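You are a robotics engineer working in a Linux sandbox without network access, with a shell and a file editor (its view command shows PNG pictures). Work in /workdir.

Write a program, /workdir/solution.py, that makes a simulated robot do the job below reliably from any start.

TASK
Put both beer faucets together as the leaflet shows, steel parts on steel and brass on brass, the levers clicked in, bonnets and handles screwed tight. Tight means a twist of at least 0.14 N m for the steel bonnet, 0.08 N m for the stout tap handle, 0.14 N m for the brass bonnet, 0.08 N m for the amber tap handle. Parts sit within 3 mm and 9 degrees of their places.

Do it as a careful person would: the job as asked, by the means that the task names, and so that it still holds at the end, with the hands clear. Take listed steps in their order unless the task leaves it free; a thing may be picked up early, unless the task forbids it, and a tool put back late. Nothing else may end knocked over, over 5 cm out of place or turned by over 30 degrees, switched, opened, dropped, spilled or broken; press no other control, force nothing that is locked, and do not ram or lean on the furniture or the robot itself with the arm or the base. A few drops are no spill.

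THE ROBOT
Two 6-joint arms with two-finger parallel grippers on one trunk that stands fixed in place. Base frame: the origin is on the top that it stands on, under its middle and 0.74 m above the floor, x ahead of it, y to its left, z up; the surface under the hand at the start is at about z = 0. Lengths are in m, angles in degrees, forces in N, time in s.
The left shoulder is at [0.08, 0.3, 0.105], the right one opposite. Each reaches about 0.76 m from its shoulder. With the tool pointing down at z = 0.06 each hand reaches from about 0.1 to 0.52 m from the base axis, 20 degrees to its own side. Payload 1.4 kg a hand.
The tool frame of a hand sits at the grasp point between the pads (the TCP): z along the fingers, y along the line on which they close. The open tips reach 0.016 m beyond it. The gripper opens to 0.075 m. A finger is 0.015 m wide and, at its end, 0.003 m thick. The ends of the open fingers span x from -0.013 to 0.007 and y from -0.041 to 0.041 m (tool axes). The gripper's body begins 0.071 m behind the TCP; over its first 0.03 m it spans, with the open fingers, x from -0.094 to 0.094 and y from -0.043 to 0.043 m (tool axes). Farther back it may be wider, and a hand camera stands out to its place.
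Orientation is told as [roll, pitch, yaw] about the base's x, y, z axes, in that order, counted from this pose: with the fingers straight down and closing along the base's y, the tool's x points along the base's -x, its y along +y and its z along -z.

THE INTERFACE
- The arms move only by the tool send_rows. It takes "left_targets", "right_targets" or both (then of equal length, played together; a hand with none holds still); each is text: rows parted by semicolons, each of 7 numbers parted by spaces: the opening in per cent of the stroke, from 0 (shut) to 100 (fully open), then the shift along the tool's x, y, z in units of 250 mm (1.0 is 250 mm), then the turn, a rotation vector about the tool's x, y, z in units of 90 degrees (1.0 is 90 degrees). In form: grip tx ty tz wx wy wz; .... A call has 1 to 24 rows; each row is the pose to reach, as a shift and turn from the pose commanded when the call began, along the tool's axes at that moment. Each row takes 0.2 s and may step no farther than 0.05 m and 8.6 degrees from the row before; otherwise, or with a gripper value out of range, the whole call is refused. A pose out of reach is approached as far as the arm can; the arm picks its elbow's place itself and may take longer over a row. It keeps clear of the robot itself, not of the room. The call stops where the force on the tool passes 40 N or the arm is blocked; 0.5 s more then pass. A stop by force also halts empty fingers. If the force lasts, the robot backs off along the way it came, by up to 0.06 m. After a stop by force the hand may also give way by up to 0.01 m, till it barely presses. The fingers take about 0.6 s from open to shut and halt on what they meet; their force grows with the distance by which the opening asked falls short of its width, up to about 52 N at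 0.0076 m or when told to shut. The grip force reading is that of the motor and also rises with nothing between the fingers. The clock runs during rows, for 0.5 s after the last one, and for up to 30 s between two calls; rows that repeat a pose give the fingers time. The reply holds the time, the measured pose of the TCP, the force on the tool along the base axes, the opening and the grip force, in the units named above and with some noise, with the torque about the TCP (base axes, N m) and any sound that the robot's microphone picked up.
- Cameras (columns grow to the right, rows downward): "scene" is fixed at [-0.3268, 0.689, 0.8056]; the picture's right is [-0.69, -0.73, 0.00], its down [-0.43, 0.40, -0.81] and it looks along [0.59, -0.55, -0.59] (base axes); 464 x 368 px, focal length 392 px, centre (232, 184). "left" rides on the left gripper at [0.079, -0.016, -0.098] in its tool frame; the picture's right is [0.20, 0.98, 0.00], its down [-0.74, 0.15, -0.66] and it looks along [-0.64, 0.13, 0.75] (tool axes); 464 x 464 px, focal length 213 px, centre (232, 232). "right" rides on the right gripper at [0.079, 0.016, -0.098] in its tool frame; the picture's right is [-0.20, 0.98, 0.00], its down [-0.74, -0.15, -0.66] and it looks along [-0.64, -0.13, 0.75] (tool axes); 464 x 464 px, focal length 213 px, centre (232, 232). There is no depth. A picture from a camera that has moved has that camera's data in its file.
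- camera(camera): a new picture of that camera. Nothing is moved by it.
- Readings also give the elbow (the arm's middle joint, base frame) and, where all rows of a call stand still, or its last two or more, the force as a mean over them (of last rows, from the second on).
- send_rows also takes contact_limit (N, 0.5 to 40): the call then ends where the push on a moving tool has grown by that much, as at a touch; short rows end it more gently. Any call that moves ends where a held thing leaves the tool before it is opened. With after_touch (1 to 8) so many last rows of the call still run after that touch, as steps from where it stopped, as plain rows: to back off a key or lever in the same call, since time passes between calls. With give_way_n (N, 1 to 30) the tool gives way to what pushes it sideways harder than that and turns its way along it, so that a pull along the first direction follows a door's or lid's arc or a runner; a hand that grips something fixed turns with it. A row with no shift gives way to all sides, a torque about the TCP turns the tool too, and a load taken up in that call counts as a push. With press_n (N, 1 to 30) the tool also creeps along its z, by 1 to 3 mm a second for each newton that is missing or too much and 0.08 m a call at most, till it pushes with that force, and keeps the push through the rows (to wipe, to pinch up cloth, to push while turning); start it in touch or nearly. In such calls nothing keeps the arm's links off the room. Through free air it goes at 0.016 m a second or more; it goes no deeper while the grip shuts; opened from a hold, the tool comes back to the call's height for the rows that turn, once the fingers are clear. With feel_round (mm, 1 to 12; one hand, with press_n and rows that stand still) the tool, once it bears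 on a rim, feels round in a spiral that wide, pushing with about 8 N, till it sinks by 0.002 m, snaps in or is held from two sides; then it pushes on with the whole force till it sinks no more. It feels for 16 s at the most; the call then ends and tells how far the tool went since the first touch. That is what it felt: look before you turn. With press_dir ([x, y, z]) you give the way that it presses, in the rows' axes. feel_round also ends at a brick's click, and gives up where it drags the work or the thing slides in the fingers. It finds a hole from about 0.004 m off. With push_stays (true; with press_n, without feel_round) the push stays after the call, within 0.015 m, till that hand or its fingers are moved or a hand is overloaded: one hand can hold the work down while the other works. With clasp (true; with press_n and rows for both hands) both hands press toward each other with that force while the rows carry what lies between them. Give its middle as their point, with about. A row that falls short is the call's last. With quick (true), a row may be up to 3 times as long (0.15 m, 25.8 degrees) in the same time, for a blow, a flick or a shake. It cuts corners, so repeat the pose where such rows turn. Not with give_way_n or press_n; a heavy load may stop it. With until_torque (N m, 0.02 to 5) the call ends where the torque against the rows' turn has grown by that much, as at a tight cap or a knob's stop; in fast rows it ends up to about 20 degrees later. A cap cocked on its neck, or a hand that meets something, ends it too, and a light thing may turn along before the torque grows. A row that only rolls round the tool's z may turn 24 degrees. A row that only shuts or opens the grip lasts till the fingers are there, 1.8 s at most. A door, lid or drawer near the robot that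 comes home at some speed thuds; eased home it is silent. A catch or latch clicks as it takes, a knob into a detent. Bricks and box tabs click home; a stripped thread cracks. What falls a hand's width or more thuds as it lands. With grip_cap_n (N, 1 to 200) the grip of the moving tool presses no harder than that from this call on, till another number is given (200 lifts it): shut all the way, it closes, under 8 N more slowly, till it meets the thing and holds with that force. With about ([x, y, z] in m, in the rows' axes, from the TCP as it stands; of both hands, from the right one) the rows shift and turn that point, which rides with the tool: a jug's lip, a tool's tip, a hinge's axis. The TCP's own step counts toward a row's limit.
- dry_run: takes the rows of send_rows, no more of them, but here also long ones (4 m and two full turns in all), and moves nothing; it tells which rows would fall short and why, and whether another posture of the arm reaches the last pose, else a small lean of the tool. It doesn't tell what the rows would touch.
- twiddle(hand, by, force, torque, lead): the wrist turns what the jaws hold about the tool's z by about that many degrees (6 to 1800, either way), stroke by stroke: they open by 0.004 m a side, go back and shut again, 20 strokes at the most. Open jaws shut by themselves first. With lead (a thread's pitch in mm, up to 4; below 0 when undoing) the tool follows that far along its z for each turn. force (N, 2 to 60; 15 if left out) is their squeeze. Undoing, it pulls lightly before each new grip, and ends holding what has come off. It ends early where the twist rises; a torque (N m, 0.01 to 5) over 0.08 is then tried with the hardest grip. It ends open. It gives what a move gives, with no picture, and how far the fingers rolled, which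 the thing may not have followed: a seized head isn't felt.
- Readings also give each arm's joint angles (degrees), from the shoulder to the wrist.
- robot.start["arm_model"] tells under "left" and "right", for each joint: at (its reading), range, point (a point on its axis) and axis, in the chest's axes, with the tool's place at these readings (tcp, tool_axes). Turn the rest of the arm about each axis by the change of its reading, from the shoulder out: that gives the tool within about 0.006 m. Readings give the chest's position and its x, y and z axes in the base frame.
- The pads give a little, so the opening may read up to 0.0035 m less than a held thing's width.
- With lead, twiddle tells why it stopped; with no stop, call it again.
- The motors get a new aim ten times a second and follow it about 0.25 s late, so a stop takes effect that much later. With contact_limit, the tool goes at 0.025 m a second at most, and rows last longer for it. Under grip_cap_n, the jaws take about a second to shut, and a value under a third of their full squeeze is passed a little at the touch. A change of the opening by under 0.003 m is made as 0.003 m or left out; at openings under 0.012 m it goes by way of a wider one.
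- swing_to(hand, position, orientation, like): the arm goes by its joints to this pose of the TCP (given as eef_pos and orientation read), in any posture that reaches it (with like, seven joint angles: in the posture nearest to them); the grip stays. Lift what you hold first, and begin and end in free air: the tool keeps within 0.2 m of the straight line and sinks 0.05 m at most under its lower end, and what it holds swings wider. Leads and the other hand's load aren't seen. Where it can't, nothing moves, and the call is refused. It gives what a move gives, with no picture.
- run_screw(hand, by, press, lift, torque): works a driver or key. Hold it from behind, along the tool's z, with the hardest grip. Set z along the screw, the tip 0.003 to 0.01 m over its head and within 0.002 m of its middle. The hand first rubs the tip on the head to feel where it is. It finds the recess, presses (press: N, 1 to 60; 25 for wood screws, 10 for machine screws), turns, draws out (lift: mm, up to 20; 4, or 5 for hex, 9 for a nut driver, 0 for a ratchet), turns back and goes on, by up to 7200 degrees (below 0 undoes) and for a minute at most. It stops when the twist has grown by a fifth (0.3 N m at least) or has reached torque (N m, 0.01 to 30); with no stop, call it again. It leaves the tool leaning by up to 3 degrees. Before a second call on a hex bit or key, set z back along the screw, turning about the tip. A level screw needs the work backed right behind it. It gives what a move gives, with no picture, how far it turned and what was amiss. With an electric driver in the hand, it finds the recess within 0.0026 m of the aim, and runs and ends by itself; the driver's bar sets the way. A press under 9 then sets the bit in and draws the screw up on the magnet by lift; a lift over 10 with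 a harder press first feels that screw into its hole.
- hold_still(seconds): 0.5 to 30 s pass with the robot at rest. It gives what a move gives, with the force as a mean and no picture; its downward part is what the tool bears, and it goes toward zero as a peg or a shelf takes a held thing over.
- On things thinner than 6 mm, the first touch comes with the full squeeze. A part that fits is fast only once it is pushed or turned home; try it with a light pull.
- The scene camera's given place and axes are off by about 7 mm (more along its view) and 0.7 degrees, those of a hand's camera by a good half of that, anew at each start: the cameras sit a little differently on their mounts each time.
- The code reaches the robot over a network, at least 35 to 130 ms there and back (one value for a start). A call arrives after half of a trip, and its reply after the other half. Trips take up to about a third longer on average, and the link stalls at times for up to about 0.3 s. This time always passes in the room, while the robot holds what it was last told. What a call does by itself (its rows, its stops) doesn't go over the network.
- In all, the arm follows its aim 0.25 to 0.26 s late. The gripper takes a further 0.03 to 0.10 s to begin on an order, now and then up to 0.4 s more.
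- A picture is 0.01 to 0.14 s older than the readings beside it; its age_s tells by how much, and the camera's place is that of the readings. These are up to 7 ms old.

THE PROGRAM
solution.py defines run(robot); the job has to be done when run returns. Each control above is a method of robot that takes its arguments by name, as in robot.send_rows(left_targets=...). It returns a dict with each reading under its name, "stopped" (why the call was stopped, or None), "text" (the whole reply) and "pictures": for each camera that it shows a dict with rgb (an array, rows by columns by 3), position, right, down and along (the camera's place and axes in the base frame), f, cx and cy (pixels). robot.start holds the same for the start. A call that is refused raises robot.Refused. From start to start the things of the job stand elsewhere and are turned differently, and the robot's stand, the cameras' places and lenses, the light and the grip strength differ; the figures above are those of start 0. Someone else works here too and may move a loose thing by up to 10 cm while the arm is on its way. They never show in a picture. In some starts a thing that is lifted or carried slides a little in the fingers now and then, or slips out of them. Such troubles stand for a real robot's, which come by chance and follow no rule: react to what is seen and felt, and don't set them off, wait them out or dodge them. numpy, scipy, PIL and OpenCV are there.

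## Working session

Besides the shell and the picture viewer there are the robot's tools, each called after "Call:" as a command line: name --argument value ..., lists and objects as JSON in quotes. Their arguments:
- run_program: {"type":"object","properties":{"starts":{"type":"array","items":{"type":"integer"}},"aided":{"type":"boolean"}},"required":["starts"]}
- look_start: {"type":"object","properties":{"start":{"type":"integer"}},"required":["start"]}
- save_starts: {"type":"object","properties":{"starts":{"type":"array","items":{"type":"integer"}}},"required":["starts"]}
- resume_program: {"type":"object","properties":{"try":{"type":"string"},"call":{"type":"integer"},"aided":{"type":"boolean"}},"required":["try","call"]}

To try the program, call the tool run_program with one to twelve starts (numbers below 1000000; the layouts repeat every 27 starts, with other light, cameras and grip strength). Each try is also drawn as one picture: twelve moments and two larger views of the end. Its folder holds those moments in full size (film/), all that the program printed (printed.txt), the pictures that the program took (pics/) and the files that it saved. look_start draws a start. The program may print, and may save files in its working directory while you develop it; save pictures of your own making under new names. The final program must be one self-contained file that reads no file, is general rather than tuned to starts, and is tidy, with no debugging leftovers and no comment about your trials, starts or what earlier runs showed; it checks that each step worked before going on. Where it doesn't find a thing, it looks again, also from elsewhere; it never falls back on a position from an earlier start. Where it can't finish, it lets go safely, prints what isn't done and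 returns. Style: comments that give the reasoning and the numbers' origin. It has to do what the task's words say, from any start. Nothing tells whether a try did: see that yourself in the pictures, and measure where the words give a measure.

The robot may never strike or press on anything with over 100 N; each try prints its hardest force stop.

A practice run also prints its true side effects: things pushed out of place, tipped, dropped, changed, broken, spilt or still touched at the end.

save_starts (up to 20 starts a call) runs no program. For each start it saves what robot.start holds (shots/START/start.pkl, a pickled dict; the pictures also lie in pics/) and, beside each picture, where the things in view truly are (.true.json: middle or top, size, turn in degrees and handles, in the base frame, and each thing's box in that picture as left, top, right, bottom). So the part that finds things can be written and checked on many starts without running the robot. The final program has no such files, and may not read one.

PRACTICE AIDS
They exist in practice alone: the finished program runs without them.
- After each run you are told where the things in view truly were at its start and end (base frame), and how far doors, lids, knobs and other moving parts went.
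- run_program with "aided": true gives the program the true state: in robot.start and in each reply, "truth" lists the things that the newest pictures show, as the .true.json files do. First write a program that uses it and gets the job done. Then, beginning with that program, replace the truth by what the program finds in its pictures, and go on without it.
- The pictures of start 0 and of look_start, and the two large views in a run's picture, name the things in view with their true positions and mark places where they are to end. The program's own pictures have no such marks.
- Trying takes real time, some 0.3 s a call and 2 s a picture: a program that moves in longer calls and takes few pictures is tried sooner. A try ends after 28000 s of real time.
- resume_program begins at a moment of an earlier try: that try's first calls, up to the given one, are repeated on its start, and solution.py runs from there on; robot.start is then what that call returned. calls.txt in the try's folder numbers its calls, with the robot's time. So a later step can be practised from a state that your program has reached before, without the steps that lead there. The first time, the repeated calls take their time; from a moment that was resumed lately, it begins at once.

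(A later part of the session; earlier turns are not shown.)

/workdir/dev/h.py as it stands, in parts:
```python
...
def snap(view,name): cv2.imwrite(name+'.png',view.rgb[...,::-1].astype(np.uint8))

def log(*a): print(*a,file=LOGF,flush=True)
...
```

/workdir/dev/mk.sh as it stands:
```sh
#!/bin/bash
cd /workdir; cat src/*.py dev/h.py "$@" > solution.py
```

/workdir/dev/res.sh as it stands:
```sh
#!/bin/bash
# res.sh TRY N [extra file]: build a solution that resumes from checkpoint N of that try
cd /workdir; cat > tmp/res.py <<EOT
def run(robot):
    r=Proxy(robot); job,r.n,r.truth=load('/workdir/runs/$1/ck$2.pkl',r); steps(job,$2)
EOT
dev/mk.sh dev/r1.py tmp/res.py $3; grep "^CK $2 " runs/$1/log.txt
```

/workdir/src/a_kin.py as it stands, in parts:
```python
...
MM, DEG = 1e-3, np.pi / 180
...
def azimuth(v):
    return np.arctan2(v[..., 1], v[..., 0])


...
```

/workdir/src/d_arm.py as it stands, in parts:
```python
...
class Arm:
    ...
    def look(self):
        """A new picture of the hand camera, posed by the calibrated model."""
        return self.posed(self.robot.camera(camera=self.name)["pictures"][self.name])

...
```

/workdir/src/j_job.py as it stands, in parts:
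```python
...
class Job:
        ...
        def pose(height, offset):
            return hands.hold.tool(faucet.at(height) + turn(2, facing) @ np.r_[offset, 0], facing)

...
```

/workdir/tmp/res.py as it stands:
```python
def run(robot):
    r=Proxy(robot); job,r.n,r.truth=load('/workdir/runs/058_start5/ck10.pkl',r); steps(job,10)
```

Call:
run_program --starts '[9,10,11,12,13,3]' --aided true

```text
start 9: the program ran to its end; ended at 2296 s after 1398 calls; force stops 0; side effects: none; picture: runs/061_start9/film.png
truly, at the start (base frame, m): bearing cup middle [0.292, 0.291, 0.006], turned -149.0 degrees; steel collar middle [0.254, 0.245, 0.007], turned 47.0 degrees; lever seat middle [0.418, -0.222, 0.005], turned -13.0 degrees; bearing cup middle [0.279, -0.283, 0.006], turned 56.0 degrees; steel lever middle [0.44, -0.034, 0.007], turned -50.0 degrees; steel bonnet middle [0.129, -0.21, 0.009], turned 1.0 degrees; stout tap handle middle [0.212, 0.205, 0.011], turned -147.0 degrees; brass lever middle [0.356, 0.265, 0.007], turned 160.0 degrees; brass bonnet middle [0.148, 0.057, 0.009], turned 147.0 degrees; amber tap handle middle [0.27, -0.304, 0.011], turned 83.0 degrees; leaflet middle [0.573, 0.268, 0.133], turned -83.0 degrees; drying board middle [0.36, 0.155, 0.014], turned -90.0 degrees; drying board middle [0.293, -0.406, 0.014], turned -127.0 degrees; faucet parts card middle [0.592, -0.357, 0.142], turned -81.0 degrees
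truly, at the end (base frame, m): steel collar middle [0.235, -0.04, 0.147], turned -79.0 degrees; brass collar middle [0.235, -0.16, 0.147], turned 44.0 degrees; steel bonnet middle [0.235, -0.04, 0.132], turned 75.0 degrees; stout tap handle middle [0.234, -0.04, 0.207], turned -107.0 degrees; brass bonnet middle [0.235, -0.16, 0.132], turned 110.0 degrees; amber tap handle middle [0.233, -0.16, 0.207], turned -63.0 degrees; drying board middle [0.293, -0.406, 0.014], turned -127.0 degrees; drying board middle [0.36, 0.155, 0.014], turned -90.0 degrees; leaflet middle [0.573, 0.268, 0.133], turned -83.0 degrees; faucet parts card middle [0.592, -0.357, 0.142], turned -81.0 degrees

start 10: the program ran to its end; ended at 2093 s after 1242 calls; force stops 0; side effects: none; picture: runs/061_start10/film.png
truly, at the start (base frame, m): steel collar middle [0.321, 0.416, 0.007], turned 83.0 degrees; lever seat middle [0.007, -0.161, 0.005], turned 147.0 degrees; bearing cup middle [0.448, -0.131, 0.006], turned 143.0 degrees; brass collar middle [0.095, 0.014, 0.007], turned 141.0 degrees; steel lever middle [0.083, -0.133, 0.007], turned -115.0 degrees; steel bonnet middle [0.335, -0.361, 0.009], turned -136.0 degrees; stout tap handle middle [0.226, 0.275, 0.021], turned -88.0 degrees; brass lever middle [0.361, 0.334, 0.007], turned -101.0 degrees; brass bonnet middle [0.402, 0.103, 0.009], turned -82.0 degrees; amber tap handle middle [0.332, -0.143, 0.012], turned -79.0 degrees; leaflet middle [0.517, 0.394, 0.133], turned -80.0 degrees; faucet parts card middle [0.58, -0.323, 0.142], turned -111.0 degrees; drying board middle [0.246, 0.279, 0.014], turned -87.0 degrees; drying board middle [0.26, -0.222, 0.014], turned -89.0 degrees
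truly, at the end (base frame, m): steel collar middle [0.185, 0.06, 0.147], turned -85.0 degrees; brass collar middle [0.185, -0.06, 0.147], turned 33.0 degrees; steel bonnet middle [0.185, 0.06, 0.132], turned -54.0 degrees; stout tap handle middle [0.185, 0.06, 0.207], turned -98.0 degrees; brass bonnet middle [0.185, -0.06, 0.132], turned -120.0 degrees; amber tap handle middle [0.185, -0.06, 0.207], turned 41.0 degrees; drying board middle [0.246, 0.279, 0.014], turned -87.0 degrees; drying board middle [0.26, -0.222, 0.014], turned -89.0 degrees; leaflet middle [0.517, 0.394, 0.133], turned -80.0 degrees; faucet parts card middle [0.58, -0.323, 0.142], turned -111.0 degrees

start 11: the program ran to its end; ended at 847 s after 626 calls; force stops 0; side effects: none; picture: runs/061_start11/film.png
truly, at the start (base frame, m): steel collar middle [0.195, 0.229, 0.007], turned 122.0 degrees; bearing cup middle [0.466, -0.154, 0.006], turned 61.0 degrees; steel lever middle [0.435, -0.138, 0.007], turned -87.0 degrees; steel bonnet middle [0.089, -0.121, 0.009], turned -92.0 degrees; stout tap handle middle [0.391, 0.25, 0.011], turned -1.0 degrees; brass lever middle [0.214, 0.121, 0.007], turned -14.0 degrees; drying board middle [0.36, -0.305, 0.014], turned -90.0 degrees; drying board middle [0.338, 0.207, 0.014], turned -83.0 degrees; leaflet middle [0.598, 0.325, 0.133], turned -76.0 degrees; faucet parts card middle [0.61, -0.347, 0.142], turned -106.0 degrees
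truly, at the end (base frame, m): steel collar middle [0.195, 0.229, 0.007], turned 122.0 degrees; bearing cup middle [0.466, -0.154, 0.006], turned 61.0 degrees; steel lever middle [0.262, 0.036, 0.02], turned -167.0 degrees; steel bonnet middle [0.089, -0.121, 0.009], turned -92.0 degrees; stout tap handle middle [0.391, 0.25, 0.011], turned -1.0 degrees; brass lever middle [0.214, 0.121, 0.007], turned -14.0 degrees; leaflet middle [0.598, 0.325, 0.133], turned -76.0 degrees; drying board middle [0.36, -0.305, 0.014], turned -90.0 degrees; drying board middle [0.338, 0.207, 0.014], turned -83.0 degrees; faucet parts card middle [0.61, -0.347, 0.142], turned -106.0 degrees
Mishap: the steel lever has left its faucet.
Mishap: the steel lever isn't where it was seen.
Mishap: the steel lever isn't where it was seen.
Mishap: the steel lever isn't where it was seen.
Mishap: the steel lever is where no hand can get at it.
Mishap: the steel lever isn't where it was seen.
GAVE UP 2

start 12: the program ran to its end; ended at 1966 s after 1148 calls; force stops 0; side effects: none; picture: runs/061_start12/film.png
truly, at the start (base frame, m): bearing cup middle [0.362, 0.149, 0.006], turned -121.0 degrees; steel collar middle [0.474, 0.08, 0.007], turned 169.0 degrees; lever seat middle [0.341, -0.157, 0.005], turned 155.0 degrees; bearing cup middle [0.359, -0.373, 0.006], turned -149.0 degrees; brass collar middle [0.126, -0.067, 0.007], turned 85.0 degrees; steel lever middle [0.29, -0.389, 0.007], turned -142.0 degrees; stout tap handle middle [0.163, 0.291, 0.011], turned 15.0 degrees; brass lever middle [0.233, 0.357, 0.007], turned 31.0 degrees; brass bonnet middle [0.149, 0.109, 0.009], turned 48.0 degrees; amber tap handle middle [0.182, -0.306, 0.011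], turned -178.0 degrees; drying board middle [0.36, 0.255, 0.014], turned -90.0 degrees; drying board middle [0.36, -0.255, 0.014], turned -90.0 degrees; leaflet middle [0.526, 0.359, 0.133], turned -90.0 degrees; faucet parts card middle [0.633, -0.329, 0.142], turned -110.0 degrees
truly, at the end (base frame, m): steel collar middle [0.235, 0.059, 0.147], turned 53.0 degrees; brass collar middle [0.235, -0.06, 0.147], turned -28.0 degrees; steel bonnet middle [0.235, 0.06, 0.132], turned -45.0 degrees; stout tap handle middle [0.234, 0.06, 0.207], turned -98.0 degrees; brass bonnet middle [0.235, -0.06, 0.132], turned 21.0 degrees; amber tap handle middle [0.235, -0.06, 0.207], turned 25.0 degrees; drying board middle [0.36, 0.255, 0.014], turned -90.0 degrees; drying board middle [0.36, -0.255, 0.014], turned -90.0 degrees; leaflet middle [0.526, 0.359, 0.133], turned -90.0 degrees; faucet parts card middle [0.633, -0.329, 0.142], turned -110.0 degrees

start 13: the program ran to its end; ended at 2160 s after 1275 calls; force stops 0; side effects: none; picture: runs/061_start13/film.png
truly, at the start (base frame, m): steel collar middle [0.173, 0.241, 0.007], turned -81.0 degrees; lever seat middle [0.146, -0.143, 0.005], turned -45.0 degrees; bearing cup middle [0.131, -0.25, 0.006], turned 130.0 degrees; brass collar middle [0.071, 0.039, 0.007], turned -146.0 degrees; steel lever middle [0.391, -0.086, 0.007], turned -100.0 degrees; steel bonnet middle [0.338, -0.293, 0.009], turned -17.0 degrees; stout tap handle middle [0.226, 0.214, 0.013], turned -170.0 degrees; brass lever middle [0.126, 0.025, 0.007], turned -107.0 degrees; brass bonnet middle [0.098, 0.427, 0.009], turned 164.0 degrees; amber tap handle middle [0.319, -0.217, 0.011], turned -24.0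 degrees; drying board middle [0.36, 0.305, 0.014], turned -90.0 degrees; drying board middle [0.387, -0.2, 0.014], turned -94.0 degrees; leaflet middle [0.57, 0.387, 0.133], turned -85.0 degrees; faucet parts card middle [0.623, -0.249, 0.142], turned -93.0 degrees
truly, at the end (base frame, m): steel collar middle [0.235, 0.11, 0.147], turned 166.0 degrees; brass collar middle [0.235, -0.01, 0.147], turned -149.0 degrees; steel bonnet middle [0.235, 0.11, 0.132], turned 51.0 degrees; stout tap handle middle [0.235, 0.11, 0.207], turned -158.0 degrees; brass bonnet middle [0.235, -0.01, 0.132], turned 7.0 degrees; amber tap handle middle [0.235, -0.01, 0.207], turned -41.0 degrees; drying board middle [0.36, 0.305, 0.014], turned -90.0 degrees; drying board middle [0.387, -0.2, 0.014], turned -94.0 degrees; leaflet middle [0.57, 0.387, 0.133], turned -85.0 degrees; faucet parts card middle [0.623, -0.249, 0.142], turned -93.0 degrees
Mishap: the brass bonnet was moved.

start 3: the program ran to its end; ended at 1117 s after 825 calls; force stops 0; side effects: none; picture: runs/061_start3/film.png
truly, at the start (base frame, m): steel collar middle [0.288, 0.227, 0.007], turned 121.0 degrees; lever seat middle [0.409, -0.131, 0.005], turned -28.0 degrees; steel bonnet middle [0.487, -0.116, 0.009], turned 22.0 degrees; stout tap handle middle [0.333, 0.133, 0.012], turned -100.0 degrees; brass lever middle [0.189, 0.128, 0.007], turned 130.0 degrees; brass bonnet middle [0.243, 0.307, 0.009], turned -167.0 degrees; amber tap handle middle [0.243, -0.387, 0.011], turned 114.0 degrees; drying board middle [0.329, -0.348, 0.014], turned -87.0 degrees; drying board middle [0.36, 0.205, 0.014], turned -90.0 degrees; faucet parts card middle [0.573, -0.321,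 0.142], turned -110.0 degrees; leaflet middle [0.575, 0.303, 0.133], turned -85.0 degrees
truly, at the end (base frame, m): bearing cup middle [0.444, -0.008, 0.006], turned -15.0 degrees; steel collar middle [0.288, 0.227, 0.007], turned 121.0 degrees; bearing cup middle [0.108, -0.219, 0.006], turned -172.0 degrees; brass collar middle [0.185, -0.217, 0.007], turned 27.0 degrees; steel lever middle [0.235, 0.011, 0.142], turned -155.0 degrees; steel bonnet middle [0.487, -0.116, 0.009], turned 22.0 degrees; stout tap handle middle [0.346, 0.403, 0.012], turned -64.0 degrees; brass lever middle [0.204, 0.163, 0.007], turned 140.0 degrees; brass bonnet middle [0.243, 0.307, 0.009], turned -167.0 degrees; amber tap handle middle [0.243, -0.387, 0.011], turned 114.0 degrees; drying board middle [0.365, 0.208, 0.014], turned -87.0 degrees; drying board middle [0.329, -0.348, 0.014], turned -87.0 degrees; leaflet middle [0.575, 0.303, 0.133], turned -85.0 degrees
Mishap: the steel lever has left its faucet.
Mishap: the steel lever isn't where it was seen.
Mishap: the steel lever isn't where it was seen.
Mishap: the steel lever isn't where it was seen.
Mishap: the steel lever is where no hand can get at it.
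Mishap: the steel lever isn't where it was seen.
GAVE UP 2
```

```bash
cd /workdir; for s in 11 3; do echo "#### $s"; sed -n '/===== 2 lever/,$p' runs/061_start$s/log.txt | cut -c1-190 | head -48; done
```

```text
#### 11
===== 2 lever steel call 281 t 437.0
steel lever right lean 64 merit 0.41 
refit steel lever [-0.99  0.94  1.71] [0.82 0.81]
refit steel lever [ 0.47 -0.97 -1.22] [0.81 0.82 0.82]
felt -0.3 seen 0.3
hold [-0.    0.   -0.25] [0.41]
  true hold [ -8.4  -12.59   1.14] tilt 93/94
  true over [-5.89 -7.84 -0.53] tilt 1/1
sink [0. 0.] [-0.46 -0.34 -8.5 ]
sink [0. 0.] [ 1.69 -0.16 -9.34]
shake [  0.64   0.54 -11.8 ]
MISHAP 337 the steel lever has left its faucet | take_hold < click < fit < insist 
refit first cup [-0.04  0.21  0.07] [0.65 0.52 0.58]
find steel lever 0.50 [277.16   2.6   25.02] [-0.65  0.76 -0.06]
steel lever right lean 64 merit 0.45 
refit steel lever [ 0.62  1.26 -2.27] [nan nan]
MISHAP 365 the steel lever isn't where it was seen | inspect < take < fetch < place 
refit brass lever [-0.82  0.12  1.6 ] [0.7  0.72 0.84 0.92]
find steel lever 0.45 [488.79 249.49   6.98] [ 0.32 -0.95  0.02]
steel lever left lean 81 merit 0.43 
refit steel lever [ 19.66 -57.52   1.41] [0. 0.]
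MISHAP 400 the steel lever isn't where it was seen | inspect < take < fetch < place 
find steel lever 0.30 [ 45.64 331.61   8.83] [0.07 1.   0.02]
steel lever 
refit steel lever [-2.69 60.96  0.9 ] [0.36 0.  ]
MISHAP 470 the steel lever isn't where it was seen | inspect < make_room < fetch < place 
find steel lever 0.68 [292.6   -9.01   7.65] [-0.65  0.76 -0.03]
steel lever 
refit steel lever [ 4.26 11.44  1.69] [0.75]
MISHAP 511 the steel lever is where no hand can get at it | make_room < fetch < place < fit 
find steel lever 0.79 [494.88 330.87  15.69] [-0.99  0.11  0.01]
steel lever left lean -64 merit 0.79 aside
refit steel lever [0. 0. 0.] [0. 0.]
MISHAP 551 the steel lever isn't where it was seen | inspect < take < fetch < place 
find steel lever 0.45 [455.75 -20.66   9.12] [-1.   -0.04 -0.02]
GAVE UP
#### 3
===== 2 lever steel call 292 t 462.7
steel lever right lean 64 merit 0.57 
refit steel lever [ 0.52 -2.17  2.24] [0.8  0.75]
refit steel lever [ 0.53  0.91 -0.21] [0.78 0.76 0.8 ]
hold [0.18 0.   0.09] [0.38]
  true hold [-1.95 -1.6   2.17] tilt 91/90
  true over [-4.13 -1.71  0.98] tilt 1/1
sink [0. 0.] [ 0.14  0.82 -8.36]
sink [0. 0.] [ 2.36  0.22 -9.63]
shake [  1.1    0.82 -10.42]
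MISHAP 344 the steel lever has left its faucet | take_hold < click < fit < insist 
find second cup 0.67 [440.04  -9.95   0.52] [0. 0. 1.]
find steel lever 0.37 [ 27.58 255.33  12.11] [-0.   -1.   -0.06]
steel lever 
refit steel lever [ 5.05  7.42 -0.84] [0.38 0.  ]
MISHAP 368 the steel lever isn't where it was seen | inspect < make_room < fetch < place 
find steel lever 0.42 [335.78 390.17  17.66] [ 0.11  0.99 -0.02]
steel lever left lean 81 merit 0.91 
refit steel lever [ 6.47 60.44 -1.37] [0. 0.]
MISHAP 405 the steel lever isn't where it was seen | inspect < take < fetch < place 
find steel lever 0.31 [358.45 141.58  14.99] [-0.99  0.12  0.  ]
steel lever 
refit steel lever [-59.08   5.88  -1.77] [0.12 0.24]
MISHAP 444 the steel lever isn't where it was seen | inspect < make_room < fetch < place 
refit stout handle [ 0.98 -2.16 -0.72] [0.6  0.52]
refit steel collar [1.35 0.46 1.39] [0.76 0.93 0.7 ]
find steel lever 0.18 [ 40.37 386.3   10.41] [ 1.    0.06 -0.06]
robot [-2.6  -0.24  0.  ] -0.24803212815649597
find amber handle 0.33 [ 284.43 -366.17    9.5 ] [-0.91 -0.42  0.01]
find stout handle 0.41 [280.56 144.28  10.03] [ 0.97 -0.24  0.05]
find brass bonnet 0.69 [241.64 305.82   0.31] [-0.  0.  1.]
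find brass lever 0.56 [211.06 146.47   9.28] [-0.8  -0.6  -0.09]
find brass collar 0.59 [ 180.79 -217.74    1.49] [-0. -0.  1.]
find first cup 0.65 [441.56  -9.29   0.72] [ 0. -0.  1.]
find second cup 0.61 [ 102.03 -217.66    0.37] [-0. -0.  1.]
find steel bonnet 0.89 [ 484.57 -117.31    0.23] [-0.  0.  1.]
find steel lever 0.15 [283.67 241.66   8.34] [ 0.04 -1.    0.06]
find steel collar 0.87 [286.89 226.44   0.39] [ 0. -0.  1.]
refit brass lever [-0.42 -0.26  0.25] [0.88 0.84]
refit brass lever [-0.11 -0.42 -0.42] [0.88 0.84 0.9 ]
felt 0.6 seen 0.4
hold [0.65 0.   0.4 ] [0.69]
  true hold [-1.75 -0.12  0.55] tilt 94/94
refit brass lever [ 1.14 -0.58 -0.13] [0.75 0.88 0.88 0.91]
find steel lever 0.11 [390.88  97.97   4.71] [-0.08  0.99  0.06]
refit stout handle [-0.19 -1.01  1.07] [0.53 0.41]
refit stout handle [ 5.45  0.66 -3.18] [0.53 0.46 0.42]
hold [-0.06 -0.    1.09] [0.28]
```

```bash
cd /workdir; for s in 9 10 12 13; do echo "#### $s"; grep -E "MISHAP|^twists|   rel|^straight|true straight" runs/061_start$s/log.txt | cut -c1-130 | awk '/rel/{printf " rel%s%s",$2,$3; next} /^twists/{t=$0; sub(/ (left|right) lean.*/,"",t); printf " |%s",t; next}{print ""; printf "%s",$0}' | sed -E 's/ +/ /g'; echo; done
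```

```text
#### 9
 rel(226,75.0, |twists [0.35] idle 0.10 rel(225,74.0, |twists [0.35 0.33] idle 0.10 rel(225,74.0, rel(337,110.0, |twists [0.33] idle 0.16 rel(337,110.0, |twists [0.33 0.32] idle 0.15 rel(337,110.0, rel(274,-23.0, |twists [0.18] idle 0.12 rel(258,-62.0, |twists [0.18 0.26] idle 0.11 rel(255,-107.0, rel(44,22.0, |twists [0.19] idle 0.15 rel(24,-20.0, |twists [0.19 0.22] idle 0.14 rel(24,-63.0,
straight 0.6 [ 0.8 -0.47 2.86] [-0.68 -0.1 57.29] [0.88 0.83]
 true straight [0.234, -0.04, 0.207] 1 -107.0
straight 2.8 [-1.25 0.83 1.68] [-1.59 -0.21 57.27] [0.83 0.85]
 true straight [0.232, -0.16, 0.207] 2 -64.0
straight 1.7 [-1.02 0.22 2.83] [-0.64 0.24 57.29] [0.81 0.79]
 true straight [0.234, -0.16, 0.207] 1 -63.0
straight 2.0 [-1.16 0.22 2.69] [-0.8 0.34 57.29] [0.83 0.81]
 true straight [0.233, -0.16, 0.207] 1 -63.0
#### 10
 rel(207,-54.0, |twists [0.27] idle 0.12 rel(207,-54.0, |twists [0.27 0.33] idle 0.08 rel(207,-54.0, rel(114,-120.0, |twists [0.29] idle 0.10 rel(114,-120.0, |twists [0.29 0.32] idle 0.09 rel(114,-120.0, rel(33,-8.0, |twists [0.19] idle 0.12 rel(16,-53.0, |twists [0.19 0.22] idle 0.12 rel(13,-98.0, rel(124,129.0, |twists [0.19] idle 0.23 rel(109,84.0, |twists [0.19 0.18] idle 0.23 rel(104,40.0,
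straight 0.4 [ 0.05 -0.43 0.69] [-0.14 0.04 57.3 ] [0.76 0.82]
 true straight [0.185, 0.06, 0.207] 0 -98.0
straight 0.6 [-0.35 -0.27 2.42] [-0.29 0.16 57.29] [0.69 0.78]
 true straight [0.185, -0.06, 0.207] 0 41.0
#### 12
 rel(84,-45.0, |twists [0.39] idle 0.05 rel(83,-46.0, |twists [0.39 0.35] idle 0.11 rel(83,-46.0, rel(259,21.0, |twists [0.28] idle 0.10 rel(259,21.0, |twists [0.28 0.26] idle 0.11 rel(259,21.0, rel(276,-4.0, |twists [0.21] idle 0.11 rel(256,-51.0, |twists [0.21 0.2 ] idle 0.13 rel(255,-98.0, rel(113,114.0, |twists [0.19] idle 0.06 rel(94,70.0, |twists [0.19 0.22] idle 0.07 rel(93,25.0,
straight 0.4 [ 0.21 -0.23 2.9 ] [-0.29 -0.19 57.29] [0.78 0.86]
 true straight [0.234, 0.06, 0.207] 1 -98.0
straight 0.5 [0.28 0.02 2.93] [ 0.17 0.28 57.29] [0.74 0.79]
 true straight [0.235, -0.06, 0.207] 0 25.0
#### 13
 rel(172,51.0, |twists [0.36] idle 0.09 rel(172,51.0, |twists [0.36 0.41] idle 0.07 rel(172,51.0,
MISHAP 678 the brass bonnet was moved | take < fetch < place < fit rel(235,7.0, |twists [0.38] idle 0.06 rel(235,7.0, |twists [0.38 0.33] idle 0.07 rel(235,7.0, rel(260,-63.0, |twists [0.19] idle 0.06 rel(245,-110.0, |twists [0.19 0.12] idle 0.07 rel(240,-158.0, rel(112,44.0, |twists [0.22] idle 0.09 rel(92,3.0, |twists [0.22 0.16] idle 0.09 rel(93,-40.0,
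straight 0.2 [-0.18 0.36 2.17] [ 0.38 -0.44 57.29] [0.81 0.84]
 true straight [0.235, 0.11, 0.207] 0 -158.0
straight 0.3 [0.43 0.21 2.69] [-0.55 0.08 57.29] [0.77 0.73]
 true straight [0.235, -0.01, 0.207] 0 -41.0
```

```bash
cd /workdir; for d in runs/058* runs/061*; do awk '/^=====/{on=($3=="lever")} on&&/^(sink|shake)|MISHAP.*faucet|^push 8|snap/{printf "%s | ",$0} /^CK [34] |GAVE/{print ""}' $d/log.txt | sed -E 's/ +/ /g; s/\[0. 0.\]//g' | cut -c1-200; done; cat > dev/x7.py <<'EOF'
TR=[None]
_play=Arm.play
def play(arm,aims,opening=None,**k):
    w=_play(arm,aims,opening,**k)
    if TR[0]:
        name,f=TR[0]; r=arm.robot; t=[t for t in r.seen if t['name']==name]
        log('  ',r.n,sys._getframe(1).f_code.co_name,sys._getframe(2).f_code.co_name,'w%.1f'%(arm.width/MM),(arm.pose()[0]-f.rim)/MM,'f%.0f'%(azimuth(-arm.pose()[1][:,0])/DEG),*[(t['centre'],t['tilt'],t['yaw']) for t in t],arm.heard[-1])
    return w
Arm.play=play
_lower=Job.lower
def lower(job,faucet,facing):
    job.scene.robot.camera(camera='scene'); job.hands.arm.look(); TR[0]=(job.hands.part.name,faucet); return _lower(job,faucet,facing)
Job.lower=lower
def rec(job,t): TR[0]=None; [snap(a.look(),'mis'+a.name) for a in job.arms.values()]; raise Halt
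Job.recover=rec
_steps=steps
def steps(job,first): _steps(job,first,first+1)
EOF
dev/res.sh 061_start11 2 dev/x7.py
```

```text
sink  [ -1.11 -1.51 -12.8 ] | sink  [ -0.43 -1.18 -14.09] | push 8 [ -1.46 -1.12 -18.81] | push 18 [ -3.61 -3.4 -29.94] snap | 
sink  [ 0.04 -0.2 -11.37] | sink  [ 0.64 -0.47 -12.4 ] | push 8 [ -0.6 0.8 -17.51] | push 18 [ -0.66 3.37 -27.69] snap | 
sink  [ -0.52 -0.38 -11.33] | sink  [ -0.51 -0.26 -13.29] | push 8 [ -0.78 -0.64 -15.99] | push 18 [ -2.07 -2.32 -26.3 ] snap | 
sink  [ -1.37 0.02 -10.93] | sink  [ -0.77 0.01 -13.2 ] | push 8 [ 0.81 1.63 -17.58] | push 18 [ 0.58 4.2 -28.22] snap | 

sink  [ 0.76 -0.6 -8.56] | sink  [ 1.84 -0.7 -10.07] | shake [ 0.22 0.05 -13.8 ] | push 8 [ -0.18 0.1 -17.57] | push 24 [ 0.75 3.49 -31.49] snap | 
sink  [-0.22 -0.14 -9.73] | sink  [ 1.38 -0.25 -12.85] | push 8 [ 0.99 0.91 -15.06] | push 18 [ 2.3 2.27 -25.75] snap | 

sink  [ -0.74 0.7 -13.06] | sink  [ -0.13 0.4 -13.29] | push 8 [ -1.1 -0.94 -19.05] | push 18 [ -2.03 -3.2 -29.31] snap | 
sink  [ 1.16 -0.62 -9.04] | sink  [ 1.83 -0.52 -10.54] | push 8 [ 1.71 1.34 -18.77] | push 18 [ 1.99 4.15 -29.69] snap | 

sink  [-0.45 -0.11 -8.33] | sink  [ 0.55 -0.28 -10.06] | shake [ -0.4 0.72 -12.15] | push 8 [ -1.7 0.18 -18.43] | push 18 [ -4.35 -1.62 -31.04] snap | 
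sink  [ -1.04 0.13 -10.83] | sink  [ 0.07 0.27 -12.71] | push 8 [ 1.47 1.26 -19.17] | push 18 [ 1.7 3.94 -30.51] snap | 
sink  [ -1.46 -0.22 -11.3 ] | sink  [ -1.12 -0.49 -12.21] | push 8 [ 0.31 -1.31 -17.76] | push 18 [ -1.78 -2.88 -28.32] snap | 
sink  [ -1.64 0.61 -10.15] | sink  [ -0.43 -0.03 -13.24] | push 8 [ 0.57 1.41 -17.12] | push 18 [ 0.07 4.32 -28.09] snap | 
sink  [ -1.22 0.83 -10.14] | sink  [ 0.06 -0.03 -10.99] | push 8 [ -0.12 0.8 -15.56] | push 24 [ -2.23 4.09 -32.2 ] snap | 
sink  [ -1.62 0.96 -11.9 ] | sink  [ -1.26 0.87 -13.63] | push 8 [ 0.48 1.07 -15.86] | push 18 [ -0.16 3.91 -26.38] snap | 
sink  [-0.46 -0.34 -8.5 ] | sink  [ 1.69 -0.16 -9.34] | shake [ 0.64 0.54 -11.8 ] | MISHAP 337 the steel lever has left its faucet | take_hold < click < fit < insist | 
sink  [ -1.14 0.26 -10.76] | sink  [ -0.84 0.29 -13.94] | push 8 [ -1.45 -1.01 -15.22] | push 18 [ -2.88 -2.85 -25.3 ] snap | 
sink  [-0. -0.08 -9.67] | sink  [ 0.87 -0.62 -11.24] | push 8 [ 0.65 1.53 -17.92] | push 18 [ 0.53 4.26 -28.71] snap | 
sink  [-1.22 -1.11 -9.93] | sink  [ -0.14 -1.53 -10.38] | shake [ -1.06 -1.23 -13.04] | push 8 [ -1.37 -0.68 -20.87] | push 18 [ -2.86 -3.33 -31.64] snap | 
sink  [ -0.52 1.03 -11.21] | sink  [ 0.28 0.45 -12.7 ] | push 8 [ -1. -0.27 -17.56] | push 18 [ -1.89 2.3 -28.17] snap | 
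sink  [ 0.14 0.82 -8.36] | sink  [ 2.36 0.22 -9.63] | shake [ 1.1 0.82 -10.42] | MISHAP 344 the steel lever has left its faucet | take_hold < click < fit < insist | 
sink  [ 0.42 -0.06 -8.52] | sink  [ 1.85 0.36 -9.11] | shake [ 0.14 0.07 -11.23] | push 8 [ -1.46 -0.99 -18.59] | push 21 [ -3.72 -2.78 -31.09] snap | 
sink  [ -0.61 0.39 -11.12] | sink  [ 0.07 0.26 -13.06] | push 8 [ 0.82 1.4 -19.72] | push 15 [ 0.02 4.3 -30.27] snap | 
CK 2 281
```

Call:
resume_program --try "061_start11" --call 281 --aided true

```text
start 11: the program ran to its end; ended at 537 s after 65 calls; force stops 0; side effects: none; picture: runs/062_start11/film.png
truly, at the start (base frame, m): steel collar middle [0.195, 0.229, 0.007], turned 122.0 degrees; bearing cup middle [0.466, -0.154, 0.006], turned 61.0 degrees; steel lever middle [0.435, -0.138, 0.007], turned -87.0 degrees; steel bonnet middle [0.089, -0.121, 0.009], turned -92.0 degrees; stout tap handle middle [0.391, 0.25, 0.011], turned -1.0 degrees; brass lever middle [0.214, 0.121, 0.007], turned -14.0 degrees; drying board middle [0.36, -0.305, 0.014], turned -90.0 degrees; drying board middle [0.338, 0.207, 0.014], turned -83.0 degrees; leaflet middle [0.598, 0.325, 0.133], turned -76.0 degrees; faucet parts card middle [0.61, -0.347, 0.142], turned -106.0 degrees
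truly, at the end (base frame, m): steel collar middle [0.195, 0.229, 0.007], turned 122.0 degrees; steel lever middle [0.235, 0.01, 0.136], turned -129.0 degrees; steel bonnet middle [0.089, -0.121, 0.009], turned -92.0 degrees; stout tap handle middle [0.391, 0.25, 0.011], turned -1.0 degrees; brass lever middle [0.214, 0.121, 0.007], turned -14.0 degrees; drying board middle [0.338, 0.207, 0.014], turned -83.0 degrees; leaflet middle [0.598, 0.325, 0.133], turned -76.0 degrees; drying board middle [0.36, -0.305, 0.014], turned -90.0 degrees
```

```bash
cd /workdir; ls; wc -l src/*; ls runs | tail -30
```

```text
__pycache__
ck
dev
pics
runs
shots
solution.py
src
start0
tmp
   153 src/a_kin.py
   192 src/b_edges.py
   230 src/c_models.py
    97 src/c_shapes.py
   427 src/d_arm.py
   158 src/e_calib.py
   378 src/f_find.py
   231 src/g_scene.py
   223 src/h_plan.py
   253 src/i_hands.py
   399 src/j_job.py
    21 src/k_run.py
  2762 total
046_start0
047_start0
048_start0
049_start0
050_start0
051_start0
052_start0
053_start0
054_start0
055_start0
056_start1
056_start2
056_start3
056_start4
057_start3
058_start2
058_start3
058_start4
058_start5
058_start6
058_start8
059_start0
060_start5
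061_start10
061_start11
061_start12
061_start13
061_start3
061_start9
062_start11
```

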